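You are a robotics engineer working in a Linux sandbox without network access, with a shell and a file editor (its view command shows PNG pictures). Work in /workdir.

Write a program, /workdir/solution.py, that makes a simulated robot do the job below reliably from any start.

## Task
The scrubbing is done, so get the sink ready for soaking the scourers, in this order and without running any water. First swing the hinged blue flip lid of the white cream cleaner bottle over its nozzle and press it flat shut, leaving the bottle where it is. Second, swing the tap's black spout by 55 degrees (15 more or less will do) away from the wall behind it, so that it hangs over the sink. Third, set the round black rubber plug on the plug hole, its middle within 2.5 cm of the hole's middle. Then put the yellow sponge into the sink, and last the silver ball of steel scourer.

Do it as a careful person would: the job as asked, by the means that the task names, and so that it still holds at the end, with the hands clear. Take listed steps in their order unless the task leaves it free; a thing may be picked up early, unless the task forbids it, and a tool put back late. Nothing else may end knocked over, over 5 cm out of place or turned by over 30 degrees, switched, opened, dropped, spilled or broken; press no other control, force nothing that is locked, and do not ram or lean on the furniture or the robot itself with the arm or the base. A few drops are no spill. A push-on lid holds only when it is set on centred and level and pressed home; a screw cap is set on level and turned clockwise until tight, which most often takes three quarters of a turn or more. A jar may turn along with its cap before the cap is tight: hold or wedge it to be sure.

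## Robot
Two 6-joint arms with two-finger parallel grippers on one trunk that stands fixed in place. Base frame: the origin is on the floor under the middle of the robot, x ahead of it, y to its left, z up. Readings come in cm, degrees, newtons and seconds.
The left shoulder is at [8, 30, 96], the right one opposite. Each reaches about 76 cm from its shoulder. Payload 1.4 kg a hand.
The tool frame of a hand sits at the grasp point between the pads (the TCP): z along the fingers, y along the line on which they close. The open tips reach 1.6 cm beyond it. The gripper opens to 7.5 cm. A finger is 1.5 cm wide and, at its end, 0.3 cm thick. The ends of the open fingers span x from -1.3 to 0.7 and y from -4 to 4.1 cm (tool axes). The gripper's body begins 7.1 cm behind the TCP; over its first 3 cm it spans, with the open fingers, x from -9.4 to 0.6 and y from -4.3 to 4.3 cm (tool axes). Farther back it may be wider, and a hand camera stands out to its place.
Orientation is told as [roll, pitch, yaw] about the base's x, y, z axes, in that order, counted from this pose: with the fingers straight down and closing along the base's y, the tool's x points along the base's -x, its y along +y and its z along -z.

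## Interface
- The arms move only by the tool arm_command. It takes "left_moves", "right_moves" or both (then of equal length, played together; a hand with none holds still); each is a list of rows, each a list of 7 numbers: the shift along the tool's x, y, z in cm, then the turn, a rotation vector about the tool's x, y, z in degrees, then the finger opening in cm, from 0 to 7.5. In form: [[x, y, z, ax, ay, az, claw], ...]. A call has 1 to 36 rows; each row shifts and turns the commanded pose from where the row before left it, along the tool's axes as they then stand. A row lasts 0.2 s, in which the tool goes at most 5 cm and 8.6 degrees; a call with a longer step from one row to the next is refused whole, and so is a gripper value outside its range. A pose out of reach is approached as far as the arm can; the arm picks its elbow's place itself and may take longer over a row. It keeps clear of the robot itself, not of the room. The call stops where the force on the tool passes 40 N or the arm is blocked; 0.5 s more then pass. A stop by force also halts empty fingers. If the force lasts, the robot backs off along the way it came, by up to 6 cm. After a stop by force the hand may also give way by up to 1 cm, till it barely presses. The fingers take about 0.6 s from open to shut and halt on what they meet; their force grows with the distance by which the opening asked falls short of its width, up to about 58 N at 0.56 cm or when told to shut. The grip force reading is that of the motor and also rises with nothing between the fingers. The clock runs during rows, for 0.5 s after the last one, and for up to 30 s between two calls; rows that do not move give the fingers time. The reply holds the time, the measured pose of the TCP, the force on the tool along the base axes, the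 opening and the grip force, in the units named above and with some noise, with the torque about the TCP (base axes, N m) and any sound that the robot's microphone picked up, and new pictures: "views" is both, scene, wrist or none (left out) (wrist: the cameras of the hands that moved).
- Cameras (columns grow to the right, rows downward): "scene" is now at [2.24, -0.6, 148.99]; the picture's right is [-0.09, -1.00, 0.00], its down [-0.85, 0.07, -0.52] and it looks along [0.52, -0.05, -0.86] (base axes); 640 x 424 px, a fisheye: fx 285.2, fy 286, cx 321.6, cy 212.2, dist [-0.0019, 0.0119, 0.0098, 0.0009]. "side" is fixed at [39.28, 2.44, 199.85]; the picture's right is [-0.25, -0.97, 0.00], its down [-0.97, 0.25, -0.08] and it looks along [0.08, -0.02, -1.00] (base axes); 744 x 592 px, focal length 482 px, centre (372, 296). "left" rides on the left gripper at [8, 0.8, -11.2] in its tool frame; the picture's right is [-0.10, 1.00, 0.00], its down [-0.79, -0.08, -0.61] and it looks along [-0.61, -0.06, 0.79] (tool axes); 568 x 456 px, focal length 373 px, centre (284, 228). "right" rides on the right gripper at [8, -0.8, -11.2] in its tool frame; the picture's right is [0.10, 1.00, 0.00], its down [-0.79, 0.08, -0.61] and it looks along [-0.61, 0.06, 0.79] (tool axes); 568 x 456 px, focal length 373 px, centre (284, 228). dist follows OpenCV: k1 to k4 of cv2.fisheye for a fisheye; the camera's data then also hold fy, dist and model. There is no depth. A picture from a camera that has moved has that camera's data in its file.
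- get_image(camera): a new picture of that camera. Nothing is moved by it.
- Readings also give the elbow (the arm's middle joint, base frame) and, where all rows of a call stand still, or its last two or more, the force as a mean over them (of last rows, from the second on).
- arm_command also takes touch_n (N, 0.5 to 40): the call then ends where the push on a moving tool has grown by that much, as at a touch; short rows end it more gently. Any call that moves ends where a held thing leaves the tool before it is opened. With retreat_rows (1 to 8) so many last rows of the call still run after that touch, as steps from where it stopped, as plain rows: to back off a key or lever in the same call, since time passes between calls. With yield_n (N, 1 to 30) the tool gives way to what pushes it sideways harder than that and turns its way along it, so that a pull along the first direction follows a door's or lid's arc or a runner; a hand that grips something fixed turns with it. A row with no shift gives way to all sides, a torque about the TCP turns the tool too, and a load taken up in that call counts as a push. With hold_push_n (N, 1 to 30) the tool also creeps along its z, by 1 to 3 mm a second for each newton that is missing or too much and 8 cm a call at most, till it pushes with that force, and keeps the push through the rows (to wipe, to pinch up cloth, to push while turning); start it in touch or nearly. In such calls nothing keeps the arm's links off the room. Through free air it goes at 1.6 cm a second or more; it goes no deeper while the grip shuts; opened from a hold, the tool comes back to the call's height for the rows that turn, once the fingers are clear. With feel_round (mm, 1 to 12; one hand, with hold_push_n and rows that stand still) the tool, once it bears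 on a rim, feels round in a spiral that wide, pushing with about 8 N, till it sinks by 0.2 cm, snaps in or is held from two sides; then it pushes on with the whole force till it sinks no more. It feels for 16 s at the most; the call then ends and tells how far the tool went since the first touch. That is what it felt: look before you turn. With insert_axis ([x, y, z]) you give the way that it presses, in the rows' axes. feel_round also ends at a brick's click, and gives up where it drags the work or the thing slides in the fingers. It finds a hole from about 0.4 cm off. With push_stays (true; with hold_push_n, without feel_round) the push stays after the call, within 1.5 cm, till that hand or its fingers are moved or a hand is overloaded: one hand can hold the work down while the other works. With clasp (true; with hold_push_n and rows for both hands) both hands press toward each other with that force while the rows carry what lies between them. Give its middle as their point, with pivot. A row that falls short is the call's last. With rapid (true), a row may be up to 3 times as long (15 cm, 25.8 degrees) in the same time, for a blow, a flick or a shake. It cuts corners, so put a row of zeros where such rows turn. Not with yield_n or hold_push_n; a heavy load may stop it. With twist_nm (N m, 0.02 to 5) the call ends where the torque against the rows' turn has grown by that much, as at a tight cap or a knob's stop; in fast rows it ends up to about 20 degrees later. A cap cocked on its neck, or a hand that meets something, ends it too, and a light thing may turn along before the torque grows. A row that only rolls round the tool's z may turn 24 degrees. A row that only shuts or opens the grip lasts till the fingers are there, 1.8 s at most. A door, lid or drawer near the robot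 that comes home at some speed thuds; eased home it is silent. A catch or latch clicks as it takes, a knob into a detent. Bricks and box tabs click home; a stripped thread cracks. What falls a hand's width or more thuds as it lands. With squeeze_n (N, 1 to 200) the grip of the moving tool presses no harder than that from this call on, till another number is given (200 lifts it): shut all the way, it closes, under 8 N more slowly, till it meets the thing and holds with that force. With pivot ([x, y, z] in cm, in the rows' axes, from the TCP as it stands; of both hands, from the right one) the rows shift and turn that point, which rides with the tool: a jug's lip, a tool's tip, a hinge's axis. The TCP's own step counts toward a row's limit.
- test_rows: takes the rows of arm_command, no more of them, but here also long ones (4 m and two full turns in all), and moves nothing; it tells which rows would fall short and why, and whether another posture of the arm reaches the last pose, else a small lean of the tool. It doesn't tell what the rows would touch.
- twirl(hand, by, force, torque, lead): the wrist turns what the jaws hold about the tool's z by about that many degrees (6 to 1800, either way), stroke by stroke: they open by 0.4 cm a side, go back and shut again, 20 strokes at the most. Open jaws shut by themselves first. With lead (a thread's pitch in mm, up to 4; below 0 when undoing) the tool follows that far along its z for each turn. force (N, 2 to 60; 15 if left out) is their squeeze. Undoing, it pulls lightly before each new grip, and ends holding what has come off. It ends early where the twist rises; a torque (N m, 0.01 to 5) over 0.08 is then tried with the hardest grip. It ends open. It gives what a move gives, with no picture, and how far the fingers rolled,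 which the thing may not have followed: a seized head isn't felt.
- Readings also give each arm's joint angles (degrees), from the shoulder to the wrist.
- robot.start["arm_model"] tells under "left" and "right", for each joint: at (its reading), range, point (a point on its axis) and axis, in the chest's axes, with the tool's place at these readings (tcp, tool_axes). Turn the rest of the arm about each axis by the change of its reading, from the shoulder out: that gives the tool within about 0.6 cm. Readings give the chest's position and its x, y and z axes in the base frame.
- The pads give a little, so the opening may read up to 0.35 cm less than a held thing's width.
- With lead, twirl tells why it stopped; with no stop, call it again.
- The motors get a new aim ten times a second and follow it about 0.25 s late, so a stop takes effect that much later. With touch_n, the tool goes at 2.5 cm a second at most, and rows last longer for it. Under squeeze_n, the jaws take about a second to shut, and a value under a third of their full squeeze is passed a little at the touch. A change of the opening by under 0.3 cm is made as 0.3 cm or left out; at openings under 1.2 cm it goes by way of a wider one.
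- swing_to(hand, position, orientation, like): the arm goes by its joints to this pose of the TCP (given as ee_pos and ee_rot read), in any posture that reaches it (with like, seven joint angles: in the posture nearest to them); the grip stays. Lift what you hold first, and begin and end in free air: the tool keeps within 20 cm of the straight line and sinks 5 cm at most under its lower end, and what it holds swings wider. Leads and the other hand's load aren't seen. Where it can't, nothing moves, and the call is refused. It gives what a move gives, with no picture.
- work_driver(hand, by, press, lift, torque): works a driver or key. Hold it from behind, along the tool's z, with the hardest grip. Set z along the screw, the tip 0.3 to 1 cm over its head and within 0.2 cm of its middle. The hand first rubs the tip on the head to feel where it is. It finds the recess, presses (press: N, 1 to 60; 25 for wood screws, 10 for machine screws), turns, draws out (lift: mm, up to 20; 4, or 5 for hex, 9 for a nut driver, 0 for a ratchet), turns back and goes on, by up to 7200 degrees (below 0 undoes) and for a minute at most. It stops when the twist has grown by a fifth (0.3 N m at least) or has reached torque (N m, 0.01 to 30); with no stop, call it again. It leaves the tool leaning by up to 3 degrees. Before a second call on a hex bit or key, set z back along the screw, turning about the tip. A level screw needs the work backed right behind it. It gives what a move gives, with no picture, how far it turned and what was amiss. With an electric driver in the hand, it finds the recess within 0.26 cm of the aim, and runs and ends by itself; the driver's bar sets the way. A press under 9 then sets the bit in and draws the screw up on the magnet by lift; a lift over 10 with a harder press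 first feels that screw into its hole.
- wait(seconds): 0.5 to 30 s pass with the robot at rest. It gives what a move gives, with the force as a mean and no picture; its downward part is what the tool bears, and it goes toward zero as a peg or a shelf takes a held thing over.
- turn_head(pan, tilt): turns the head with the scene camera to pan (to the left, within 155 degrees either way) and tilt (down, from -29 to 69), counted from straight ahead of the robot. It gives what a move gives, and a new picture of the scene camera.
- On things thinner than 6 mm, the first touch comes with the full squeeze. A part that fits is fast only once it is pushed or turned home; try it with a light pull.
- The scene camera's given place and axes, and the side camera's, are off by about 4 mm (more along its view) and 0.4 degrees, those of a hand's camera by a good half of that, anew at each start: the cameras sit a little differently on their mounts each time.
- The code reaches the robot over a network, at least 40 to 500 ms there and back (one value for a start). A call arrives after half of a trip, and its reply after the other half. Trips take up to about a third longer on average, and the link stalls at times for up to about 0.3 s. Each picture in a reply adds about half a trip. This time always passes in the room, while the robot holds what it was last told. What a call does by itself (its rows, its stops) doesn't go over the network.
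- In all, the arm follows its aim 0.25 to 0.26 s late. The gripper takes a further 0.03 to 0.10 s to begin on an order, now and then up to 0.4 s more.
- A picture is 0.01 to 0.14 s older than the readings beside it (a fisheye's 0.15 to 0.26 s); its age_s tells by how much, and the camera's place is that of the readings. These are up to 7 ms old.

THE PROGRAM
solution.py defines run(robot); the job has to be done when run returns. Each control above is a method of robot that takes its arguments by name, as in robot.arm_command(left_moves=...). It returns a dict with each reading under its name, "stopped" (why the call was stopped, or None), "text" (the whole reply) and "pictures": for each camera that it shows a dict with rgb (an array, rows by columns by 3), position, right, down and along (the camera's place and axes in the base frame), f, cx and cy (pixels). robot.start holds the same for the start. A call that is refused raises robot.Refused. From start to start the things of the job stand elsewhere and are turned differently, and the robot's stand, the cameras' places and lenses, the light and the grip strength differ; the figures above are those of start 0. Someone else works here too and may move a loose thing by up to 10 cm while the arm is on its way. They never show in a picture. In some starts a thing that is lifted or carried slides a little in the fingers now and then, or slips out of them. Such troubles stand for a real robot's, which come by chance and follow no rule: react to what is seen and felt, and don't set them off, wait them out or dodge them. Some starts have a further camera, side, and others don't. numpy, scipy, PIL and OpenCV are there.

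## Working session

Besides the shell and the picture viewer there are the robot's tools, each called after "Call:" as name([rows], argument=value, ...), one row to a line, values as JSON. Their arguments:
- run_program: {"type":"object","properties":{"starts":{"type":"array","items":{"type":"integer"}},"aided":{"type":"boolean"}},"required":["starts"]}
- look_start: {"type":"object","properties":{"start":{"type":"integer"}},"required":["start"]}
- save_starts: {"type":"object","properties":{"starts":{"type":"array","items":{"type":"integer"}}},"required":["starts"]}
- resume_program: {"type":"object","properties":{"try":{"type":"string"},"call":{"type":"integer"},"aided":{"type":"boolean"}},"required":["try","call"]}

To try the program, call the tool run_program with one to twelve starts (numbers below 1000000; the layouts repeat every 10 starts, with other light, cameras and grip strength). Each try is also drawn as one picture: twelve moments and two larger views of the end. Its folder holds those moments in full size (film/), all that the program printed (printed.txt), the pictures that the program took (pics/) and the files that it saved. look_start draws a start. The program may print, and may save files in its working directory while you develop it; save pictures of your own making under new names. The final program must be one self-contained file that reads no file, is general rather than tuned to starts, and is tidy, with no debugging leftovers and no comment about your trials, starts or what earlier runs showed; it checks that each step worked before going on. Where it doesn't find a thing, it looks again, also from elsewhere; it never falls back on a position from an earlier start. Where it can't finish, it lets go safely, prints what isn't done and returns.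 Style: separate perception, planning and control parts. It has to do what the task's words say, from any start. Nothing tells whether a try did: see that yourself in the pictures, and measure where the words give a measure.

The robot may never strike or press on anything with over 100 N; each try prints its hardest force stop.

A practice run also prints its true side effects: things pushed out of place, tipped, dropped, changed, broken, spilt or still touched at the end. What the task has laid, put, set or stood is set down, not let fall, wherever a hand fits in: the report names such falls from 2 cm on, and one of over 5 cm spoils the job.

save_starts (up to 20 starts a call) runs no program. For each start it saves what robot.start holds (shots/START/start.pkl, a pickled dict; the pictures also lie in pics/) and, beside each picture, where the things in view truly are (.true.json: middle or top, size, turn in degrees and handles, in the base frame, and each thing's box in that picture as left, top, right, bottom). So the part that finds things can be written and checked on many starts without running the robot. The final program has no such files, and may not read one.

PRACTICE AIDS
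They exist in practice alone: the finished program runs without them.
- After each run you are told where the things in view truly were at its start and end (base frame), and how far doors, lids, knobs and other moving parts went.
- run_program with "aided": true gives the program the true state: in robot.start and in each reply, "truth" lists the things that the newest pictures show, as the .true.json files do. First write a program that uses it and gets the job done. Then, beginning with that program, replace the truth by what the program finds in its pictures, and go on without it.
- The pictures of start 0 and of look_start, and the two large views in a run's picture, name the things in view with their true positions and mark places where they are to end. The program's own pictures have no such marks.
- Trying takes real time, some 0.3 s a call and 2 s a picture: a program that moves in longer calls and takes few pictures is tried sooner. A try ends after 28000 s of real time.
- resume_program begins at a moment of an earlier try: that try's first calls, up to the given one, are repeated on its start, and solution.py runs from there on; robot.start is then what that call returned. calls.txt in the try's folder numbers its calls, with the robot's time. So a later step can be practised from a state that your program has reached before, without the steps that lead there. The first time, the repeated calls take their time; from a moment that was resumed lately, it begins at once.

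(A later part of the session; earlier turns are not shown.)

```bash
cd /workdir && cat src/50_control.py dev/collect.py dev/mont.py
```

```text
# ======================================================================================
# Control
# ======================================================================================

class Mishap(Exception):
    """A step didn't go as planned; the message tells what was seen or felt."""


class Hand:
    """One arm: turns poses into rows, and follows the readings."""

    def __init__(self, robot, side):
        self.robot, self.side = robot, side
        self.arm = ArmModel(robot.start["arm_model"][side], np.array(robot.start["chest position"]), side)
        self._read(robot.start)
        self._aim_at_readings()
        self.opening = min(self.gap, FULL_OPENING)
        self.clicked = False

    def _read(self, reply):
        rotation = Rotation.from_euler("xyz", reply[f"{self.side}_ee_rot"], degrees=True)
        self.axes = rotation.as_matrix() @ FINGERS_DOWN
        yaw = wrap(bearing(self.axes[:, 1]) - 90.0)
        tilt = np.degrees(np.arctan2(self.axes[:, 2] @ heading(yaw), -self.axes[2, 2]))
        self.pose = pose_at(reply[f"{self.side}_ee_pos"], yaw, tilt)
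        self.gap = reply[f"{self.side}_finger_gap"]
        self.grip_force = reply[f"{self.side}_grasp_force"]

    def _aim_at_readings(self):
        self.aim, self.aim_axes = self.pose.copy(), self.axes.copy()

    def _play(self, poses, **options):
        """Sends one row for each pose; gives the reason if the robot stopped early."""
        for first in range(0, len(poses), 36):
            rows, place, axes = [], self.aim, self.aim_axes
            for pose in poses[first:first + 36]:
                turn = Rotation.from_matrix(axes.T @ tool_axes(pose)).as_rotvec(degrees=True)
                rows.append([float(v) for v in (*(axes.T @ (pose - place)[:3]), *turn, self.opening)])
                place, axes = pose, tool_axes(pose)
            reply = self.robot.arm_command(**{f"{self.side}_moves": rows}, **options)
            self.aim, self.aim_axes = place, axes
            self._read(reply)
            self.clicked |= "click" in reply["text"]
            if reply["stopped"] or "out of reach" in reply["text"]:
                self._aim_at_readings()
            if reply["stopped"]:
                return reply["stopped"]
        return None

    def follow(self, way, step=2.5):
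        """Moves through poses, gently at both ends, by at most `step` cm a row."""
        corners = np.array([self.aim, *way])
        done = np.concatenate([[0.0], np.cumsum(pose_gap(corners[:-1], corners[1:]) + 1e-6)])
        count = int(np.ceil(done[-1] / step)) + (2 if done[-1] > step else 0)
        pace = np.minimum(np.minimum(np.arange(1, count + 1), np.arange(count, 0, -1)), 2.5)
        marks = np.cumsum(pace) / pace.sum() * done[-1]
        stopped = self._play(np.stack([np.interp(marks, done, column) for column in corners.T], axis=-1))
        if stopped:
            raise Mishap(stopped)

    def reach(self, pose, tolerance=0.2, step=1.0, tries=5):
        """Moves straight to a pose, and makes up for the joints' lag till the readings are there."""
        for _ in range(tries):
            lag = self.aim[:3] - self.pose[:3]
            self.follow([shifted(pose, lag * min(1.0, 1.8 / max(np.linalg.norm(lag), 1e-6)))], step)
            if np.linalg.norm(pose[:3] - self.pose[:3]) < tolerance:
                break

    def set_fingers(self, opening, squeeze=200):
        """Opens or shuts the fingers where the hand stands."""
        self.opening = float(opening)
        for _ in range(3):
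            aim = self.aim.copy()
            if not self._play([aim, aim], squeeze_n=squeeze):
                break

    def picture(self):
        return self.robot.get_image(camera=self.side)["pictures"][self.side]

import pickle
np.set_printoptions(precision=2,suppress=True,linewidth=170)
def run(robot):
    T={}; D=[]
    def upd(rep):
        for x in rep.get('truth',[]): T[x['name']]=x
    upd(robot.start)
    H={s:Hand(robot,s) for s in('left','right')}; arms=[h.arm for h in H.values()]
    def snap(tag,cam):
        rep=robot.get_image(camera=cam); upd(rep)
        D.append((tag,rep['pictures'][cam],{k:v for k,v in rep.items() if k not in('pictures','text','truth')},dict(T)))
    def kit():
        d=np.array(T['plug hole']['top']); sp=T['tap spout']; b=T['cream cleaner']; l=T['cream cleaner flip lid']
        K=Kitchen(d,0.,Spout(np.array(sp['pivot'])*[1,1,0],sp['now']-153.),Bottle(np.array([*b['centre'][:2],106.6]),b['yaw']+90,l['now']))
        K.things={'plug':Thing('plug',np.array(T['sink plug']['centre'])-1.5*UP),'scourer':Thing('scourer',np.array(T['steel scourer']['centre'])-1.7*UP),'sponge':Thing('sponge',np.array(T['sponge']['centre'])-1.2*UP)}
        return K
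    def go(h,goal,**k):
        w=plan_way(h.arm,kit(),h.pose,goal,max(h.opening,3),**k); print(h.side,'way',np.array(w)); h.follow(w)
    upd(robot.turn_head(pan=-3,tilt=50)); snap('head0','scene')
    for h in H.values(): go(h,rest_pose(h.arm))
    snap('head1','scene'); snap('rest','left'); snap('rest','right')
    K=kit(); side,yaw,tilt=plan_lid(arms,K); print('lid',side,yaw,tilt); h=H[side]; P=lid_poses(K.bottle,yaw,tilt)
    go(h,P['view']); snap('lid',side); h.set_fingers(0)
    h.follow([P['beside']]); snap('lid2',side); h.reach(P['behind']); h.follow(P['sweep'][:4],.6); snap('lid3',side); h.follow(P['sweep'][4:],.6)
    h.follow([P['press']],.4); print('click',h.clicked); h.follow([shifted(P['press'],3*UP),P['view']],1.5); snap('lidshut',side)
    K=kit(); side,yaw,tilt=plan_spout(arms,K,-56); print('spout',side,yaw,tilt); h=H[side]; P=spout_poses(K.spout,-56,yaw,tilt)
    h.set_fingers(6); go(h,backed_off(P[0],7)); snap('spout',side); h.reach(P[0]); h.set_fingers(0,20); print('gap',h.gap); h.follow(P[1:],1); h.reach(P[-1]); h.set_fingers(6); h.follow([backed_off(P[-1],7)]); snap('spout2',side)
    h=H['right']; h.set_fingers(7.5); K=kit()
    p=pose_at(K.drain+2.9*UP,h.arm.facing(K.drain),28); go(h,view_pose(p)); snap('drain','right')
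    go(h,rest_pose(h.arm)); snap('head2','scene')
    for n in ('plug','sponge','scourer'):
        K=kit(); g=plan_grasp(h.arm,K,K.things[n]); print(n,g,plan_grasp(H['left'].arm,K,K.things[n]))
        if g is None: continue
        p=grasp_pose(K.things[n],g); h.set_fingers(GRIPS[n].opening); go(h,view_pose(p)); snap(n,'right')
        h.reach(backed_off(p,1.5,1.8),tries=2); snap(n+'2','right'); h.follow([view_pose(p)])
    go(h,rest_pose(h.arm)); snap('head3','scene')
    pickle.dump(D,open('data.pkl','wb'))
import sys,cv2,numpy as np,os
out=sys.argv[1]; n=int(sys.argv[2]); sc=float(sys.argv[3]); fs=sys.argv[4:]
ims=[]
for f in fs:
    im=cv2.imread(f); h,w=im.shape[:2]
    W,H=int(568*sc),int(456*sc); k=min(W/w,H/h); im=cv2.resize(im,None,fx=k,fy=k,interpolation=cv2.INTER_AREA)
    c=np.zeros((H,W,3),np.uint8); c[:im.shape[0],:im.shape[1]]=im[:H,:W]
    cv2.putText(c,os.path.basename(f)[:-4],(3,14),0,0.45,(0,255,255),1); ims.append(c)
while len(ims)%n: ims.append(np.zeros_like(ims[0]))
cv2.imwrite(out,np.vstack([np.hstack(ims[i:i+n]) for i in range(0,len(ims),n)]))
```

Call:
run_program(starts=[1,2,3,4], aided=true)

```text
start 1: the program ran to its end; ended at 120 s after 60 calls; force stops 0; side effects: none; picture: runs/007_start1/film.png
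truly, at the start (base frame, cm): cream cleaner flip lid middle [44.8, 26.5, 108.2], turned to 120.0 degrees (shut 0.0, open 150.0); tap spout middle [77.8, -12.4, 110.6], turned to 55.0 degrees (shut -100.0, open 60.0); sink plug middle [46.9, 17.3, 87.5], turned -20.0 degrees; plug hole top [56.5, -18.7, 71.8], turned -90.0 degrees; sponge middle [58.3, 13.6, 88.0]; sink top [58.8, -18.8, 72.4], turned -90.0 degrees; steel scourer middle [37.5, 14.5, 87.7]; small burner cap middle [45.5, 49.9, 86.4], turned -90.0 degrees; pan support middle [45.5, 49.9, 86.2], turned -90.0 degrees; oven knob middle [28.7, 42.5, 79.0], turned to 0.0 degrees (shut 0.0, open 240.0); cream cleaner middle [41.5, 26.5, 96.3], turned -90.0 degrees; pan support middle [71.0, 49.9, 86.2], turned -90.0 degrees; belly pot middle [71.0, 49.9, 92.7], turned -138.0 degrees; sponge cloth middle [58.1, 12.6, 86.5], its own corners [[52.5, 21.7, 86.2], [51.9, 3.8, 86.2], [52.7, 4.0, 86.6], [53.3, 21.8, 86.6]], 53% lying open; pot lid middle [71.0, 49.9, 99.5], turned -90.0 degrees; hand soap bottle middle [79.9, -32.6, 92.1], turned -90.0 degrees
truly, at the end (base frame, cm): cream cleaner flip lid middle [41.5, 26.5, 107.0], turned to -0.0 degrees (shut 0.0, open 150.0); tap spout middle [69.2, -6.3, 110.6], turned to -0.4 degrees (shut -100.0, open 60.0); sink plug middle [46.9, 17.3, 87.5], turned -20.0 degrees; plug hole top [56.5, -18.7, 71.8], turned -90.0 degrees; sponge middle [58.3, 13.6, 88.0]; sink top [58.8, -18.8, 72.4], turned -90.0 degrees; steel scourer middle [37.5, 14.5, 87.7]; cream cleaner middle [41.5, 26.5, 96.3], turned -90.0 degrees; small burner cap middle [45.5, 49.9, 86.4], turned -90.0 degrees; pan support middle [45.5, 49.9, 86.2], turned -90.0 degrees; oven knob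 middle [28.7, 42.5, 79.0], turned to 0.0 degrees (shut 0.0, open 240.0); back right ring knob middle [28.7, 66.5, 79.0], turned to 0.0 degrees (shut 0.0, open 160.0); pot lid middle [71.0, 49.9, 99.5], turned -90.0 degrees; belly pot middle [71.0, 49.9, 92.7], turned -138.0 degrees; front right ring knob middle [28.7, 74.0, 79.0], turned to 0.0 degrees (shut 0.0, open 160.0); sponge cloth middle [58.1, 12.6, 86.5], its own corners [[52.5, 21.7, 86.2], [51.9, 3.8, 86.2], [52.7, 4.0, 86.6], [53.3, 21.8, 86.6]], 53% lying open
truly, parts that move: cream cleaner flip lid turns from 0 (shut) to 150 (open) degrees: 120 at the start, -0 to 120 on the way, -0 at the end; tap spout turns from -100 (shut) to 60 (open) degrees: 55 at the start, -0.4 to 55 on the way, -0.4 at the end; oven knob turns from 0 (shut) to 240 (open) degrees: 0 at the start, 0 to 0 on the way, 0 at the end; hand soap pump slides from 0 (shut) to 11 (open) mm: -0 at the start, -0 to -0 on the way, -0 at the end; right sink cupboard door turns from 0 (shut) to 88 (open) degrees: 0 at the start, 0 to 0 on the way, 0 at the end; back right ring knob turns from 0 (shut) to 160 (open) degrees: 0 at the start, 0 to 0 on the way, 0 at the end; front right ring knob turns from 0 (shut) to 160 (open) degrees: 0 at the start, 0 to 0 on the way, 0 at the end; tap heat knob turns from 0 (shut) to 95 (open) degrees: -0 at the start, -0 to -0 on the way, -0 at the end
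left way [[ 37.91  40.74 104.53  -0.5   22.1 ]
 [ 32.28  42.24 108.    25.    60.  ]]
right way [[ 32.74 -33.78 102.    -8.    45.  ]
 [ 34.72 -34.06 108.    -8.    60.  ]]
lid right 80.0 89
right way [[ 33.58  -6.88 115.    40.    72.  ]
 [ 41.66  18.62 108.23  80.    89.  ]]
click True
spout right 5.9552145853004 92
right way [[ 40.47  -1.09 115.    40.    72.  ]
 [ 47.11 -11.72 115.    24.    72.  ]
 [ 69.32 -23.41 101.76   5.96  92.  ]]
gap 2.78
right way [[ 54.44 -19.16  96.67  12.63  50.  ]
 [ 54.44 -19.16  84.67  12.63  28.  ]
 [ 54.44 -19.16  80.67  12.63  28.  ]]
right way [[ 50.56 -23.76  95.     8.    32.  ]
 [ 34.72 -34.06 108.    -8.    60.  ]]
plug Grasp(side='right', yaw=64.16222647575538, tilt=46, corner=0) Grasp(side='left', yaw=-17.224714236125163, tilt=14, corner=0)
right way [[ 33.58  -6.88 102.    40.    45.  ]
 [ 45.36  14.12  93.98  64.16  46.  ]]
sponge Grasp(side='right', yaw=32.0, tilt=50, corner=0) Grasp(side='left', yaw=32.0, tilt=38, corner=0)
right way [[52.44  7.84 93.69 32.   50.  ]]
scourer Grasp(side='right', yaw=54.718792202825625, tilt=26, corner=0) Grasp(side='left', yaw=-56.17082038355439, tilt=14, corner=0)
right way [[36.19 12.64 94.24 54.72 26.  ]]
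right way [[ 33.58  -6.88 102.    40.    45.  ]
 [ 34.72 -34.06 108.    -8.    60.  ]]

start 2: the program ran to its end; ended at 124 s after 64 calls; force stops 0; side effects: none; picture: runs/007_start2/film.png
truly, at the start (base frame, cm): cream cleaner flip lid middle [49.8, 21.5, 108.2], turned to 120.0 degrees (shut 0.0, open 150.0); tap spout middle [82.8, -17.4, 110.6], turned to 55.0 degrees (shut -100.0, open 60.0); sink plug middle [44.0, 1.4, 87.5], turned -80.0 degrees; plug hole top [61.5, -23.7, 71.8], turned -90.0 degrees; sponge middle [63.3, 8.6, 88.0]; sink top [63.8, -23.8, 72.4], turned -90.0 degrees; steel scourer middle [42.5, 9.5, 87.7]; oven knob middle [33.7, 37.5, 79.0], turned to 0.0 degrees (shut 0.0, open 240.0); cream cleaner middle [46.5, 21.5, 96.3], turned -90.0 degrees; pan support middle [50.5, 44.9, 86.2], turned -90.0 degrees; back right ring knob middle [33.7, 61.5, 79.0], turned to 0.0 degrees (shut 0.0, open 160.0); sponge cloth middle [63.1, 7.6, 86.5], its own corners [[57.5, 16.7, 86.2], [56.9, -1.2, 86.2], [57.7, -1.0, 86.6], [58.3, 16.8, 86.6]], 53% lying open; front right ring knob middle [33.7, 69.0, 79.0], turned to 0.0 degrees (shut 0.0, open 160.0); right sink cupboard door middle [37.3, -29.8, 46.4], turned to 0.0 degrees (shut 0.0, open 88.0)
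truly, at the end (base frame, cm): cream cleaner flip lid middle [46.5, 21.5, 107.0], turned to -0.0 degrees (shut 0.0, open 150.0); tap spout middle [74.3, -11.4, 110.6], turned to 0.0 degrees (shut -100.0, open 60.0); sink plug middle [44.0, 1.4, 87.5], turned -80.0 degrees; plug hole top [61.5, -23.7, 71.8], turned -90.0 degrees; sponge middle [63.3, 8.6, 88.0]; sink top [63.8, -23.8, 72.4], turned -90.0 degrees; steel scourer middle [42.5, 9.5, 87.7]; cream cleaner middle [46.5, 21.5, 96.3], turned -90.0 degrees; small burner cap middle [50.5, 44.9, 86.4], turned -90.0 degrees; pan support middle [50.5, 44.9, 86.2], turned -90.0 degrees; oven knob middle [33.7, 37.5, 79.0], turned to 0.0 degrees (shut 0.0, open 240.0); back right ring knob middle [33.7, 61.5, 79.0], turned to 0.0 degrees (shut 0.0, open 160.0); front right ring knob middle [33.7, 69.0, 79.0], turned to 0.0 degrees (shut 0.0, open 160.0); pan support middle [50.5, 75.9, 86.2], turned -90.0 degrees; front left ring knob middle [33.7, 76.5, 79.0], turned to 0.0 degrees (shut 0.0, open 160.0)
truly, parts that move: cream cleaner flip lid turns from 0 (shut) to 150 (open) degrees: 120 at the start, -0 to 120 on the way, -0 at the end; tap spout turns from -100 (shut) to 60 (open) degrees: 55 at the start, 0 to 55 on the way, 0 at the end; oven knob turns from 0 (shut) to 240 (open) degrees: 0 at the start, 0 to 0 on the way, 0 at the end; back right ring knob turns from 0 (shut) to 160 (open) degrees: 0 at the start, 0 to 0 on the way, 0 at the end; front right ring knob turns from 0 (shut) to 160 (open) degrees: 0 at the start, 0 to 0 on the way, 0 at the end; right sink cupboard door turns from 0 (shut) to 88 (open) degrees: 0 at the start, 0 to 0 on the way, 0 at the end; front left ring knob turns from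 0 (shut) to 160 (open) degrees: 0 at the start, 0 to 0 on the way, 0 at the end; tap heat knob turns from 0 (shut) to 95 (open) degrees: -0 at the start, -0 to -0 on the way, -0 at the end
left way [[ 32.73  33.78 102.     8.    45.  ]
 [ 32.27  42.28 108.    25.    60.  ]]
right way [[ 32.73 -33.74 102.    -8.    45.  ]
 [ 34.71 -34.02 108.    -8.    60.  ]]
lid right 80.0 89
right way [[ 33.57  -6.84 115.    40.    72.  ]
 [ 46.66  13.62 108.23  80.    89.  ]]
click True
spout right 1.743056287423381 98
right way [[ 47.1  -11.68 115.    24.    72.  ]
 [ 66.43 -28.14 108.91   1.74  98.  ]
 [ 74.35 -27.9  101.03   1.74  98.  ]]
gap 2.75
right way [[ 50.55 -36.24 102.    -8.    45.  ]
 [ 59.4  -23.94  80.67   6.45  28.  ]]
right way [[ 53.75 -24.76  94.68   6.05  28.3 ]
 [ 34.71 -34.02 108.    -8.    60.  ]]
plug Grasp(side='right', yaw=54.54213381280014, tilt=22, corner=0) Grasp(side='left', yaw=-51.978275409738956, tilt=22, corner=0)
right way [[ 41.64 -24.97 102.     8.    45.  ]
 [ 42.85  -0.22  95.02  54.54  22.  ]]
sponge Grasp(side='right', yaw=32.0, tilt=50, corner=0) Grasp(side='left', yaw=-3.0, tilt=38, corner=1)
right way [[57.44  2.84 93.69 32.   50.  ]]
scourer Grasp(side='right', yaw=62.23821419429402, tilt=26, corner=0) Grasp(side='left', yaw=-59.337632503520965, tilt=18, corner=0)
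right way [[41.44  7.49 94.24 62.24 26.  ]]
right way [[ 38.88 -15.34 102.    24.    45.  ]
 [ 34.71 -34.02 108.    -8.    60.  ]]

start 3: the program ran to its end; ended at 118 s after 67 calls; force stops 0; side effects: none; picture: runs/007_start3/film.png
truly, at the start (base frame, cm): cream cleaner flip lid middle [49.8, 16.5, 108.2], turned to 120.0 degrees (shut 0.0, open 150.0); tap spout middle [82.8, -22.4, 110.6], turned to 55.0 degrees (shut -100.0, open 60.0); sink plug middle [47.3, -2.0, 87.5], turned 106.0 degrees; plug hole top [61.5, -28.8, 71.8], turned -90.0 degrees; sponge middle [63.3, 3.6, 88.0]; sink top [63.8, -28.8, 72.4], turned -90.0 degrees; steel scourer middle [42.5, 4.5, 87.7]; oven knob middle [33.7, 32.5, 79.0], turned to 0.0 degrees (shut 0.0, open 240.0); small burner cap middle [50.5, 39.9, 86.4], turned -90.0 degrees; pan support middle [50.5, 39.9, 86.2], turned -90.0 degrees; cream cleaner middle [46.5, 16.5, 96.3], turned -90.0 degrees; sponge cloth middle [63.1, 2.6, 86.5], its own corners [[57.5, 11.7, 86.2], [56.9, -6.2, 86.2], [57.7, -6.0, 86.6], [58.3, 11.8, 86.6]], 53% lying open; pan support middle [76.0, 39.9, 86.2], turned -90.0 degrees; belly pot middle [76.0, 39.9, 92.7], turned -138.0 degrees; pot lid middle [76.0, 39.9, 99.5], turned -90.0 degrees; right sink cupboard door middle [37.3, -34.8, 46.4], turned to 0.0 degrees (shut 0.0, open 88.0)
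truly, at the end (base frame, cm): cream cleaner flip lid middle [47.2, 16.5, 108.3], turned to 41.2 degrees (shut 0.0, open 150.0); tap spout middle [74.1, -15.9, 110.6], turned to -2.5 degrees (shut -100.0, open 60.0); sink plug middle [47.3, -2.0, 87.5], turned 106.0 degrees; plug hole top [61.5, -28.8, 71.8], turned -90.0 degrees; sponge middle [63.3, 3.6, 88.0]; sink top [63.8, -28.8, 72.4], turned -90.0 degrees; steel scourer middle [42.5, 4.5, 87.7]; small burner cap middle [50.5, 39.9, 86.4], turned -90.0 degrees; pan support middle [50.5, 39.9, 86.2], turned -90.0 degrees; oven knob middle [33.7, 32.5, 79.0], turned to 0.0 degrees (shut 0.0, open 240.0); cream cleaner middle [46.5, 16.5, 96.3], turned -90.0 degrees; back right ring knob middle [33.7, 56.5, 79.0], turned to 0.0 degrees (shut 0.0, open 160.0); front right ring knob middle [33.7, 64.0, 79.0], turned to 0.0 degrees (shut 0.0, open 160.0); pan support middle [50.5, 70.9, 86.2], turned -90.0 degrees; front left ring knob middle [33.7, 71.5, 79.0], turned to 0.0 degrees (shut 0.0, open 160.0)
truly, parts that move: cream cleaner flip lid turns from 0 (shut) to 150 (open) degrees: 120 at the start, 41.2 to 120 on the way, 41.2 at the end; tap spout turns from -100 (shut) to 60 (open) degrees: 55 at the start, -2.5 to 55 on the way, -2.5 at the end; oven knob turns from 0 (shut) to 240 (open) degrees: 0 at the start, 0 to 0 on the way, 0 at the end; right sink cupboard door turns from 0 (shut) to 88 (open) degrees: 0 at the start, 0 to 0 on the way, 0 at the end; tap lever turns from 0 (shut) to 30 (open) degrees: 0 at the start, 0 to 0 on the way, 0 at the end; tap heat knob turns from 0 (shut) to 95 (open) degrees: -0 at the start, -0 to -0 on the way, -0 at the end; back right ring knob turns from 0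 (shut) to 160 (open) degrees: 0 at the start, 0 to 0 on the way, 0 at the end; front right ring knob turns from 0 (shut) to 160 (open) degrees: 0 at the start, 0 to 0 on the way, 0 at the end
left way [[ 39.65  29.96 104.55  -0.6   21.9 ]
 [ 32.29  42.26 108.    25.    60.  ]]
right way [[ 32.75 -33.76 102.    -8.    45.  ]
 [ 34.73 -34.04 108.    -8.    60.  ]]
lid right 80.0 82
right way [[ 38.9  -15.36 115.    24.    72.  ]
 [ 46.67   8.69 109.14  80.    82.  ]]
click False
spout right -2.0458682908873542 98
right way [[ 47.12 -11.7  115.    24.    72.  ]
 [ 66.44 -32.16 108.91  -2.05  98.  ]
 [ 74.35 -32.44 101.03  -2.05  98.  ]]
gap 2.66
right way [[ 50.57 -36.26 102.    -8.    45.  ]
 [ 59.39 -28.85  80.67   1.24  28.  ]]
right way [[ 53.7  -29.31  94.5    0.56  28.7 ]
 [ 34.73 -34.04 108.    -8.    60.  ]]
plug Grasp(side='right', yaw=19.142384848098963, tilt=22, corner=0) Grasp(side='left', yaw=-37.77590103987626, tilt=22, corner=0)
right way [[ 38.9  -15.36 102.    24.    45.  ]
 [ 45.42  -2.65  95.02  19.14  22.  ]]
sponge Grasp(side='right', yaw=32.0, tilt=46, corner=0) Grasp(side='left', yaw=4.0, tilt=42, corner=1)
right way [[57.62 -2.05 93.93 32.   46.  ]]
scourer Grasp(side='right', yaw=73.39429849208169, tilt=22, corner=0) Grasp(side='left', yaw=-64.94668125846259, tilt=18, corner=0)
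right way [[41.93  2.6  94.37 73.39 22.  ]]
right way [[ 30.68 -19.02 102.    24.    45.  ]
 [ 34.73 -34.04 108.    -8.    60.  ]]

start 4: the program ran to its end; ended at 118 s after 60 calls; force stops 0; side effects: none; picture: runs/007_start4/film.png
truly, at the start (base frame, cm): cream cleaner flip lid middle [44.8, 21.5, 108.2], turned to 120.0 degrees (shut 0.0, open 150.0); tap spout middle [77.8, -17.4, 110.6], turned to 55.0 degrees (shut -100.0, open 60.0); sink plug middle [48.1, 9.7, 87.5], turned 92.0 degrees; plug hole top [56.5, -23.7, 71.8], turned -90.0 degrees; sponge middle [58.3, 8.6, 88.0]; sink top [58.8, -23.8, 72.4], turned -90.0 degrees; steel scourer middle [37.5, 9.5, 87.7]; cream cleaner middle [41.5, 21.5, 96.3], turned -90.0 degrees; pan support middle [45.5, 44.9, 86.2], turned -90.0 degrees; sponge cloth middle [58.1, 7.6, 86.5], its own corners [[52.5, 16.7, 86.2], [51.9, -1.2, 86.2], [52.7, -1.0, 86.6], [53.3, 16.8, 86.6]], 53% lying open; oven knob middle [28.7, 37.5, 79.0], turned to 0.0 degrees (shut 0.0, open 240.0); pan support middle [71.0, 44.9, 86.2], turned -90.0 degrees; belly pot middle [71.0, 44.9, 92.7], turned -138.0 degrees; pot lid middle [71.0, 44.9, 99.5], turned -90.0 degrees; back right ring knob middle [28.7, 61.5, 79.0], turned to 0.0 degrees (shut 0.0, open 160.0); cutlery holder middle [84.1, 10.4, 92.7], turned -93.0 degrees
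truly, at the end (base frame, cm): cream cleaner flip lid middle [41.5, 21.5, 107.0], turned to -0.0 degrees (shut 0.0, open 150.0); tap spout middle [69.2, -11.2, 110.6], turned to -1.0 degrees (shut -100.0, open 60.0); sink plug middle [48.1, 9.7, 87.5], turned 92.0 degrees; plug hole top [56.5, -23.7, 71.8], turned -90.0 degrees; sponge middle [58.3, 8.6, 88.0]; sink top [58.8, -23.8, 72.4], turned -90.0 degrees; steel scourer middle [37.5, 9.5, 87.7]; small burner cap middle [45.5, 44.9, 86.4], turned -90.0 degrees; pan support middle [45.5, 44.9, 86.2], turned -90.0 degrees; cream cleaner middle [41.5, 21.5, 96.3], turned -90.0 degrees; oven knob middle [28.7, 37.5, 79.0], turned to 0.0 degrees (shut 0.0, open 240.0); front right ring knob middle [28.7, 69.0, 79.0], turned to 0.0 degrees (shut 0.0, open 160.0); pot lid middle [71.0, 44.9, 99.5], turned -90.0 degrees; belly pot middle [71.0, 44.9, 92.7], turned -138.0 degrees; pan support middle [45.5, 75.9, 86.2], turned -90.0 degrees; pan support middle [71.0, 44.9, 86.2], turned -90.0 degrees
truly, parts that move: cream cleaner flip lid turns from 0 (shut) to 150 (open) degrees: 120 at the start, -0 to 120 on the way, -0 at the end; tap spout turns from -100 (shut) to 60 (open) degrees: 55 at the start, -1 to 55 on the way, -1 at the end; oven knob turns from 0 (shut) to 240 (open) degrees: 0 at the start, 0 to 0 on the way, 0 at the end; back right ring knob turns from 0 (shut) to 160 (open) degrees: 0 at the start, 0 to 0 on the way, 0 at the end; front right ring knob turns from 0 (shut) to 160 (open) degrees: 0 at the start, 0 to 0 on the way, 0 at the end; tap lever turns from 0 (shut) to 30 (open) degrees: 0 at the start, 0 to 0 on the way, 0 at the end; tap heat knob turns from 0 (shut) to 95 (open) degrees: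 -0 at the start, -0 to -0 on the way, -0 at the end; hand soap pump slides from 0 (shut) to 11 (open) mm: -0 at the start, -0 to -0 on the way, -0 at the end
left way [[ 41.65  35.02 102.     8.    45.  ]
 [ 32.28  42.27 108.    25.    60.  ]]
right way [[ 32.74 -33.75 102.    -8.    45.  ]
 [ 34.72 -34.03 108.    -8.    60.  ]]
lid right 90.0 82
right way [[ 33.58  -6.85 115.    40.    72.  ]
 [ 43.05  13.57 109.14  90.    82.  ]]
click True
spout right 1.8753711700187863 92
right way [[ 40.47  -1.06 115.    40.    72.  ]
 [ 47.11 -11.69 102.    24.    45.  ]
 [ 69.29 -27.92 101.76   1.88  92.  ]]
gap 2.72
right way [[ 50.56 -23.73 102.     8.    45.  ]
 [ 54.4  -23.96  80.67   7.1   28.  ]]
right way [[ 51.39 -24.04  87.27   7.19  28.1 ]
 [ 34.72 -34.03 108.    -8.    60.  ]]
plug Grasp(side='right', yaw=28.312227815343157, tilt=34, corner=0) Grasp(side='left', yaw=-10.75372129643127, tilt=22, corner=0)
right way [[ 38.89 -15.35 102.    24.    45.  ]
 [ 45.62   8.36  94.58  28.31  34.  ]]
sponge Grasp(side='right', yaw=32.0, tilt=42, corner=0) Grasp(side='left', yaw=25.0, tilt=42, corner=0)
right way [[52.81  3.07 94.14 32.   42.  ]]
scourer Grasp(side='right', yaw=51.421675872690365, tilt=26, corner=0) Grasp(side='left', yaw=-63.06859842305608, tilt=18, corner=0)
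right way [[36.08  7.72 94.24 51.42 26.  ]]
right way [[ 38.89 -15.35 102.    24.    45.  ]
 [ 34.72 -34.03 108.    -8.    60.  ]]
```

Call:
run_program(starts=[5,6,7,8,20], aided=true)

```text
start 5: the program ran to its end; ended at 123 s after 67 calls; force stops 0; side effects: none; picture: runs/008_start5/film.png
truly, at the start (base frame, cm): cream cleaner flip lid middle [49.8, 16.5, 108.2], turned to 120.0 degrees (shut 0.0, open 150.0); tap spout middle [82.8, -22.4, 110.6], turned to 55.0 degrees (shut -100.0, open 60.0); sink plug middle [52.0, 0.7, 87.5], turned -143.0 degrees; plug hole top [61.5, -28.8, 71.8], turned -90.0 degrees; sponge middle [63.3, 3.6, 88.0]; sink top [63.8, -28.8, 72.4], turned -90.0 degrees; steel scourer middle [42.5, 4.5, 87.7]; oven knob middle [33.7, 32.5, 79.0], turned to 0.0 degrees (shut 0.0, open 240.0); small burner cap middle [50.5, 39.9, 86.4], turned -90.0 degrees; pan support middle [50.5, 39.9, 86.2], turned -90.0 degrees; cream cleaner middle [46.5, 16.5, 96.3], turned -90.0 degrees; sponge cloth middle [63.1, 2.6, 86.5], its own corners [[57.5, 11.7, 86.2], [56.9, -6.2, 86.2], [57.7, -6.0, 86.6], [58.3, 11.8, 86.6]], 53% lying open; pan support middle [76.0, 39.9, 86.2], turned -90.0 degrees; belly pot middle [76.0, 39.9, 92.7], turned -138.0 degrees; pot lid middle [76.0, 39.9, 99.5], turned -90.0 degrees; right sink cupboard door middle [37.3, -34.8, 46.4], turned to 0.0 degrees (shut 0.0, open 88.0)
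truly, at the end (base frame, cm): cream cleaner flip lid middle [46.5, 16.5, 107.0], turned to -0.0 degrees (shut 0.0, open 150.0); tap spout middle [74.5, -16.8, 110.6], turned to 2.4 degrees (shut -100.0, open 60.0); sink plug middle [52.0, 0.7, 87.5], turned -143.0 degrees; plug hole top [61.5, -28.8, 71.8], turned -90.0 degrees; sponge middle [63.3, 3.6, 88.0]; sink top [63.8, -28.8, 72.4], turned -90.0 degrees; steel scourer middle [42.5, 4.5, 87.7]; small burner cap middle [50.5, 39.9, 86.4], turned -90.0 degrees; pan support middle [50.5, 39.9, 86.2], turned -90.0 degrees; oven knob middle [33.7, 32.5, 79.0], turned to 0.0 degrees (shut 0.0, open 240.0); cream cleaner middle [46.5, 16.5, 96.3], turned -90.0 degrees; back right ring knob middle [33.7, 56.5, 79.0], turned to 0.0 degrees (shut 0.0, open 160.0); front right ring knob middle [33.7, 64.0, 79.0], turned to 0.0 degrees (shut 0.0, open 160.0); large burner cap middle [50.5, 70.9, 86.4], turned -90.0 degrees; pan support middle [50.5, 70.9, 86.2], turned -90.0 degrees; front left ring knob middle [33.7, 71.5, 79.0], turned to 0.0 degrees (shut 0.0, open 160.0)
truly, parts that move: cream cleaner flip lid turns from 0 (shut) to 150 (open) degrees: 120 at the start, -0 to 120 on the way, -0 at the end; tap spout turns from -100 (shut) to 60 (open) degrees: 55 at the start, 2.4 to 55 on the way, 2.4 at the end; oven knob turns from 0 (shut) to 240 (open) degrees: 0 at the start, 0 to 0 on the way, 0 at the end; right sink cupboard door turns from 0 (shut) to 88 (open) degrees: 0 at the start, 0 to 0 on the way, 0 at the end; tap lever turns from 0 (shut) to 30 (open) degrees: 0 at the start, 0 to 0 on the way, 0 at the end; tap heat knob turns from 0 (shut) to 95 (open) degrees: -0 at the start, -0 to -0 on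 the way, -0 at the end; back right ring knob turns from 0 (shut) to 160 (open) degrees: 0 at the start, 0 to 0 on the way, 0 at the end; front right ring knob turns from 0 (shut) to 160 (open) degrees: 0 at the start, 0 to 0 on the way, 0 at the end
left way [[ 39.79  30.28 104.64  -0.1   22.2 ]
 [ 32.27  42.25 108.    25.    60.  ]]
right way [[ 32.73 -33.77 102.    -8.    45.  ]
 [ 34.71 -34.05 108.    -8.    60.  ]]
lid right 80.0 82
right way [[ 38.88 -15.37 115.    24.    72.  ]
 [ 46.67   8.69 109.14  80.    82.  ]]
click True
spout right -2.0377249286001917 98
right way [[ 47.1  -11.71 115.    24.    72.  ]
 [ 66.44 -32.16 108.91  -2.04  98.  ]
 [ 74.35 -32.44 101.03  -2.04  98.  ]]
gap 2.78
right way [[ 50.55 -36.27 102.    -8.    45.  ]
 [ 59.39 -28.85  80.67   1.25  28.  ]]
right way [[ 41.64 -35.02 102.    -8.    45.  ]
 [ 34.71 -34.05 108.    -8.    60.  ]]
plug Grasp(side='right', yaw=33.721667100346416, tilt=30, corner=0) Grasp(side='left', yaw=-32.48086056077609, tilt=30, corner=0)
right way [[ 47.1  -11.71 102.    24.    45.  ]
 [ 49.88  -0.72  94.75  33.72  30.  ]]
sponge Grasp(side='right', yaw=32.0, tilt=46, corner=0) Grasp(side='left', yaw=-3.0, tilt=38, corner=1)
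right way [[57.62 -2.05 93.93 32.   46.  ]]
scourer Grasp(side='right', yaw=43.38691521702717, tilt=26, corner=0) Grasp(side='left', yaw=-64.92139272108716, tilt=18, corner=0)
right way [[40.85  2.94 94.24 43.39 26.  ]]
right way [[ 38.88 -15.37 102.    24.    45.  ]
 [ 34.71 -34.05 108.    -8.    60.  ]]

start 6: the program ran to its end; ended at 126 s after 68 calls; force stops 0; side effects: none; picture: runs/008_start6/film.png
truly, at the start (base frame, cm): cream cleaner flip lid middle [44.8, 26.5, 108.2], turned to 120.0 degrees (shut 0.0, open 150.0); tap spout middle [77.8, -12.4, 110.6], turned to 55.0 degrees (shut -100.0, open 60.0); sink plug middle [47.2, 17.8, 87.5], turned -99.0 degrees; plug hole top [56.5, -18.7, 71.8], turned -90.0 degrees; sponge middle [58.3, 13.6, 88.0]; sink top [58.8, -18.8, 72.4], turned -90.0 degrees; steel scourer middle [37.5, 14.5, 87.7]; small burner cap middle [45.5, 49.9, 86.4], turned -90.0 degrees; pan support middle [45.5, 49.9, 86.2], turned -90.0 degrees; oven knob middle [28.7, 42.5, 79.0], turned to 0.0 degrees (shut 0.0, open 240.0); cream cleaner middle [41.5, 26.5, 96.3], turned -90.0 degrees; back right ring knob middle [28.7, 66.5, 79.0], turned to 0.0 degrees (shut 0.0, open 160.0); pan support middle [71.0, 49.9, 86.2], turned -90.0 degrees; belly pot middle [71.0, 49.9, 92.7], turned -138.0 degrees; sponge cloth middle [58.1, 12.6, 86.5], its own corners [[52.5, 21.7, 86.2], [51.9, 3.8, 86.2], [52.7, 4.0, 86.6], [53.3, 21.8, 86.6]], 53% lying open; pot lid middle [71.0, 49.9, 99.5], turned -90.0 degrees
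truly, at the end (base frame, cm): cream cleaner flip lid middle [41.5, 26.5, 107.0], turned to -0.0 degrees (shut 0.0, open 150.0); tap spout middle [69.3, -6.5, 110.6], turned to 0.6 degrees (shut -100.0, open 60.0); sink plug middle [47.2, 17.8, 87.5], turned -99.0 degrees; plug hole top [56.5, -18.7, 71.8], turned -90.0 degrees; sponge middle [58.3, 13.6, 88.0]; sink top [58.8, -18.8, 72.4], turned -90.0 degrees; steel scourer middle [37.5, 14.5, 87.7]; cream cleaner middle [41.5, 26.5, 96.3], turned -90.0 degrees; small burner cap middle [45.5, 49.9, 86.4], turned -90.0 degrees; pan support middle [45.5, 49.9, 86.2], turned -90.0 degrees; oven knob middle [28.7, 42.5, 79.0], turned to 0.0 degrees (shut 0.0, open 240.0); back right ring knob middle [28.7, 66.5, 79.0], turned to 0.0 degrees (shut 0.0, open 160.0); pot lid middle [71.0, 49.9, 99.5], turned -90.0 degrees; front right ring knob middle [28.7, 74.0, 79.0], turned to 0.0 degrees (shut 0.0, open 160.0); belly pot middle [71.0, 49.9, 92.7], turned -138.0 degrees; sponge cloth middle [58.1, 12.6, 86.5], its own corners [[52.5, 21.7, 86.2], [51.9, 3.8, 86.2], [52.7, 4.0, 86.6], [53.3, 21.8, 86.6]], 53% lying open
truly, parts that move: cream cleaner flip lid turns from 0 (shut) to 150 (open) degrees: 120 at the start, -0 to 120 on the way, -0 at the end; tap spout turns from -100 (shut) to 60 (open) degrees: 55 at the start, 0.6 to 55 on the way, 0.6 at the end; oven knob turns from 0 (shut) to 240 (open) degrees: 0 at the start, 0 to 0 on the way, 0 at the end; back right ring knob turns from 0 (shut) to 160 (open) degrees: 0 at the start, 0 to 0 on the way, 0 at the end; hand soap pump slides from 0 (shut) to 11 (open) mm: -0 at the start, -0 to -0 on the way, -0 at the end; front right ring knob turns from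 0 (shut) to 160 (open) degrees: 0 at the start, 0 to 0 on the way, 0 at the end; tap heat knob turns from 0 (shut) to 95 (open) degrees: -0 at the start, -0 to -0 on the way, -0 at the end; tap lever turns from 0 (shut) to 30 (open) degrees: 0 at the start, 0 to 0 on the way, 0 at the end
left way [[ 37.82  40.9  104.64   0.5   22.3 ]
 [ 32.29  42.26 108.    25.    60.  ]]
right way [[ 32.75 -33.76 102.    -8.    45.  ]
 [ 34.73 -34.04 108.    -8.    60.  ]]
lid right 80.0 89
right way [[ 33.59  -6.86 115.    40.    72.  ]
 [ 41.66  18.62 108.23  80.    89.  ]]
click True
spout right 5.939923747019154 92
right way [[ 40.48  -1.07 115.    40.    72.  ]
 [ 47.12 -11.7  115.    24.    72.  ]
 [ 69.32 -23.41 101.76   5.94  92.  ]]
gap 2.77
right way [[ 54.44 -19.16  96.67  12.62  50.  ]
 [ 54.44 -19.16  80.67  12.62  28.  ]]
right way [[ 48.76 -20.38  94.54  12.45  28.8 ]
 [ 34.73 -34.04 108.    -8.    60.  ]]
plug Grasp(side='right', yaw=64.24801545825147, tilt=46, corner=0) Grasp(side='left', yaw=-1.4986778874885154, tilt=10, corner=0)
right way [[ 47.12 -11.7  102.    24.    45.  ]
 [ 45.66  14.61  93.98  64.25  46.  ]]
sponge Grasp(side='right', yaw=32.0, tilt=46, corner=0) Grasp(side='left', yaw=32.0, tilt=38, corner=0)
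right way [[52.62  7.95 93.93 32.   46.  ]]
scourer Grasp(side='right', yaw=54.715230819395885, tilt=26, corner=0) Grasp(side='left', yaw=-56.2073222377835, tilt=14, corner=0)
right way [[36.19 12.64 94.24 54.72 26.  ]]
right way [[ 33.59  -6.86 102.    40.    45.  ]
 [ 34.73 -34.04 108.    -8.    60.  ]]

start 7: the program ran to its end; ended at 119 s after 63 calls; force stops 0; side effects: none; picture: runs/008_start7/film.png
truly, at the start (base frame, cm): cream cleaner flip lid middle [44.8, 21.5, 108.2], turned to 120.0 degrees (shut 0.0, open 150.0); tap spout middle [77.8, -17.4, 110.6], turned to 55.0 degrees (shut -100.0, open 60.0); sink plug middle [39.7, 1.8, 87.5], turned 8.0 degrees; plug hole top [56.5, -23.7, 71.8], turned -90.0 degrees; sponge middle [58.3, 8.6, 88.0]; sink top [58.8, -23.8, 72.4], turned -90.0 degrees; steel scourer middle [37.5, 9.5, 87.7]; cream cleaner middle [41.5, 21.5, 96.3], turned -90.0 degrees; pan support middle [45.5, 44.9, 86.2], turned -90.0 degrees; sponge cloth middle [58.1, 7.6, 86.5], its own corners [[52.5, 16.7, 86.2], [51.9, -1.2, 86.2], [52.7, -1.0, 86.6], [53.3, 16.8, 86.6]], 53% lying open; oven knob middle [28.7, 37.5, 79.0], turned to 0.0 degrees (shut 0.0, open 240.0); belly pot middle [71.0, 44.9, 92.7], turned -138.0 degrees; pan support middle [71.0, 44.9, 86.2], turned -90.0 degrees; pot lid middle [71.0, 44.9, 99.5], turned -90.0 degrees; back right ring knob middle [28.7, 61.5, 79.0], turned to 0.0 degrees (shut 0.0, open 160.0); cutlery holder middle [84.1, 10.4, 92.7], turned -93.0 degrees
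truly, at the end (base frame, cm): cream cleaner flip lid middle [41.5, 21.5, 107.0], turned to -0.0 degrees (shut 0.0, open 150.0); tap spout middle [69.1, -11.1, 110.6], turned to -1.6 degrees (shut -100.0, open 60.0); sink plug middle [39.7, 1.8, 87.5], turned 8.0 degrees; plug hole top [56.5, -23.7, 71.8], turned -90.0 degrees; sponge middle [58.3, 8.6, 88.0]; sink top [58.8, -23.8, 72.4], turned -90.0 degrees; steel scourer middle [37.5, 9.5, 87.7]; small burner cap middle [45.5, 44.9, 86.4], turned -90.0 degrees; cream cleaner middle [41.5, 21.5, 96.3], turned -90.0 degrees; pan support middle [45.5, 44.9, 86.2], turned -90.0 degrees; oven knob middle [28.7, 37.5, 79.0], turned to 0.0 degrees (shut 0.0, open 240.0); back right ring knob middle [28.7, 61.5, 79.0], turned to 0.0 degrees (shut 0.0, open 160.0); front right ring knob middle [28.7, 69.0, 79.0], turned to 0.0 degrees (shut 0.0, open 160.0); pot lid middle [71.0, 44.9, 99.5], turned -90.0 degrees; belly pot middle [71.0, 44.9, 92.7], turned -138.0 degrees; pan support middle [45.5, 75.9, 86.2], turned -90.0 degrees
truly, parts that move: cream cleaner flip lid turns from 0 (shut) to 150 (open) degrees: 120 at the start, -0 to 120 on the way, -0 at the end; tap spout turns from -100 (shut) to 60 (open) degrees: 55 at the start, -1.6 to 55 on the way, -1.6 at the end; oven knob turns from 0 (shut) to 240 (open) degrees: 0 at the start, 0 to 0 on the way, 0 at the end; back right ring knob turns from 0 (shut) to 160 (open) degrees: 0 at the start, 0 to 0 on the way, 0 at the end; front right ring knob turns from 0 (shut) to 160 (open) degrees: 0 at the start, 0 to 0 on the way, 0 at the end; tap lever turns from 0 (shut) to 30 (open) degrees: 0 at the start, 0 to 0 on the way, 0 at the end; tap heat knob turns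 from 0 (shut) to 95 (open) degrees: -0 at the start, -0 to -0 on the way, -0 at the end; hand soap pump slides from 0 (shut) to 11 (open) mm: -0 at the start, -0 to -0 on the way, -0 at the end
left way [[ 41.64  35.   102.     8.    45.  ]
 [ 32.27  42.25 108.    25.    60.  ]]
right way [[ 32.73 -33.77 102.    -8.    45.  ]
 [ 34.71 -34.05 108.    -8.    60.  ]]
lid right 90.0 82
right way [[ 33.57  -6.87 115.    40.    72.  ]
 [ 43.05  13.57 109.14  90.    82.  ]]
click True
spout right 1.8913896449543928 92
right way [[ 40.46  -1.08 115.    40.    72.  ]
 [ 47.1  -11.71 102.    24.    45.  ]
 [ 69.29 -27.92 101.76   1.89  92.  ]]
gap 2.68
right way [[ 50.55 -23.75 102.     8.    45.  ]
 [ 54.4  -23.96  80.67   7.12  28.  ]]
right way [[ 51.36 -24.12  87.17   7.25  28.1 ]
 [ 34.71 -34.05 108.    -8.    60.  ]]
plug Grasp(side='right', yaw=58.3389578542439, tilt=22, corner=0) Grasp(side='left', yaw=-39.904066114593476, tilt=22, corner=0)
right way [[ 32.73 -26.25 102.     8.    45.  ]
 [ 38.66   0.11  95.02  58.34  22.  ]]
sponge Grasp(side='right', yaw=32.0, tilt=42, corner=0) Grasp(side='left', yaw=25.0, tilt=42, corner=0)
right way [[52.81  3.07 94.14 32.   42.  ]]
scourer Grasp(side='right', yaw=66.42695249408797, tilt=22, corner=0) Grasp(side='left', yaw=-63.034731495478425, tilt=18, corner=0)
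right way [[36.71  7.68 94.37 66.43 22.  ]]
right way [[ 38.88 -15.37 102.    24.    45.  ]
 [ 34.71 -34.05 108.    -8.    60.  ]]

start 8: the program crashed; ended at 61 s after 28 calls; force stops 0; side effects: none; picture: runs/008_start8/film.png
truly, at the start (base frame, cm): cream cleaner flip lid middle [49.8, 16.5, 108.2], turned to 120.0 degrees (shut 0.0, open 150.0); tap spout middle [82.8, -22.4, 110.6], turned to 55.0 degrees (shut -100.0, open 60.0); sink plug middle [50.9, 0.4, 87.5], turned -23.0 degrees; plug hole top [61.5, -28.8, 71.8], turned -90.0 degrees; sponge middle [63.3, 3.6, 88.0]; sink top [63.8, -28.8, 72.4], turned -90.0 degrees; steel scourer middle [42.5, 4.5, 87.7]; oven knob middle [33.7, 32.5, 79.0], turned to 0.0 degrees (shut 0.0, open 240.0); small burner cap middle [50.5, 39.9, 86.4], turned -90.0 degrees; pan support middle [50.5, 39.9, 86.2], turned -90.0 degrees; cream cleaner middle [46.5, 16.5, 96.3], turned -90.0 degrees; sponge cloth middle [63.1, 2.6, 86.5], its own corners [[57.5, 11.7, 86.2], [56.9, -6.2, 86.2], [57.7, -6.0, 86.6], [58.3, 11.8, 86.6]], 53% lying open; pan support middle [76.0, 39.9, 86.2], turned -90.0 degrees; belly pot middle [76.0, 39.9, 92.7], turned -138.0 degrees; pot lid middle [76.0, 39.9, 99.5], turned -90.0 degrees; right sink cupboard door middle [37.3, -34.8, 46.4], turned to 0.0 degrees (shut 0.0, open 88.0)
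truly, at the end (base frame, cm): cream cleaner flip lid middle [46.5, 16.5, 107.0], turned to -0.0 degrees (shut 0.0, open 150.0); tap spout middle [74.8, -17.2, 110.6], turned to 5.0 degrees (shut -100.0, open 60.0); sink plug middle [50.9, 0.4, 87.5], turned -23.0 degrees; plug hole top [61.5, -28.8, 71.8], turned -90.0 degrees; sponge middle [63.3, 3.6, 88.0]; sink top [63.8, -28.8, 72.4], turned -90.0 degrees; steel scourer middle [42.5, 4.5, 87.7]; tap lever middle [79.9, -15.3, 96.1], turned to 0.0 degrees (shut 0.0, open 30.0); tap heat knob middle [79.7, -11.0, 92.6], turned to -0.0 degrees (shut 0.0, open 95.0); dish spray trigger middle [87.9, -25.0, 102.7], turned to -0.0 degrees (shut 0.0, open 20.0); small burner cap middle [50.5, 39.9, 86.4], turned -90.0 degrees; pan support middle [50.5, 39.9, 86.2], turned -90.0 degrees; dish spray bottle middle [87.9, -28.1, 96.4], turned -90.0 degrees; sponge cloth middle [63.1, 2.6, 86.5], its own corners [[57.5, 11.7, 86.2], [56.9, -6.2, 86.2], [57.7, -6.0, 86.6], [58.3, 11.8, 86.6]], 53% lying open; oven knob middle [33.7, 32.5, 79.0], turned to 0.0 degrees (shut 0.0, open 240.0); hand soap pump middle [84.8, -42.3, 99.9], slid to -0.0 (shut 0.0, open 1.1)
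truly, parts that move: cream cleaner flip lid turns from 0 (shut) to 150 (open) degrees: 120 at the start, -0 to 120 on the way, -0 at the end; tap spout turns from -100 (shut) to 60 (open) degrees: 55 at the start, 5 to 55 on the way, 5 at the end; oven knob turns from 0 (shut) to 240 (open) degrees: 0 at the start, 0 to 0 on the way, 0 at the end; right sink cupboard door turns from 0 (shut) to 88 (open) degrees: 0 at the start, 0 to 0 on the way, 0 at the end; tap lever turns from 0 (shut) to 30 (open) degrees: 0 at the start, 0 to 0 on the way, 0 at the end; tap heat knob turns from 0 (shut) to 95 (open) degrees: -0 at the start, -0 to -0 on the way, -0 at the end; back right ring knob turns from 0 (shut) to 160 (open) degrees: 0 at the start, 0 to 0 on the way, 0 at the end; front right ring knob turns from 0 (shut) to 160 (open) degrees: 0 at the start, 0 to 0 on the way, 0 at the end
left way [[ 39.82  29.7  104.65  -0.6   22.3 ]
 [ 32.28  42.27 108.    25.    60.  ]]
right way [[ 32.74 -33.75 102.    -8.    45.  ]
 [ 34.72 -34.03 108.    -8.    60.  ]]
lid right 80.0 82
right way [[ 38.89 -15.35 115.    24.    72.  ]
 [ 46.67   8.69 109.14  80.    82.  ]]
click True
spout right -2.0531980487919026 98
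right way [[ 47.11 -11.69 115.    24.    72.  ]
 [ 66.44 -32.16 108.91  -2.05  98.  ]
 [ 74.35 -32.44 101.03  -2.05  98.  ]]
gap 2.66
Traceback (most recent call last):
  File "solution.py", line 636, in run
    h.set_fingers(6); go(h,backed_off(P[0],7)); snap('spout',side); h.reach(P[0]); h.set_fingers(0,20); print('gap',h.gap); h.follow(P[1:],1); h.reach(P[-1]); h.set_fingers(6); h.follow([backed_off(P[-1],7)]); snap('spout2',side)
                                                                                                                            ~~~~~~~~^^^^^^^^^
  File "solution.py", line 589, in follow
    raise Mishap(stopped)
<run_path>.Mishap: stopped in row 24 (right hand): the held thing left the tool; the commanded pose is now the measured one

start 20: the simulator could not run this start; take another
```

```bash
cd /workdir && ls runs/007_start3/pics | head -50 && python dev/mont.py tmp/m.png 4 0.8 $(ls runs/007_start3/pics/*right.png | head -12)
```

```text
000_left.json
000_left.png
000_right.json
000_right.png
000_scene.json
000_scene.png
000_side.json
000_side.png
001_scene.json
001_scene.png
002_scene.json
002_scene.png
006_scene.json
006_scene.png
007_left.json
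007_left.png
008_right.json
008_right.png
011_right.json
011_right.png
014_right.json
014_right.png
023_right.json
023_right.png
028_right.json
028_right.png
032_right.json
032_right.png
048_right.json
048_right.png
052_right.json
052_right.png
055_scene.json
055_scene.png
059_right.json
059_right.png
062_right.json
062_right.png
067_right.json
067_right.png
071_right.json
071_right.png
076_right.json
076_right.png
079_right.json
079_right.png
083_scene.json
083_scene.png
```

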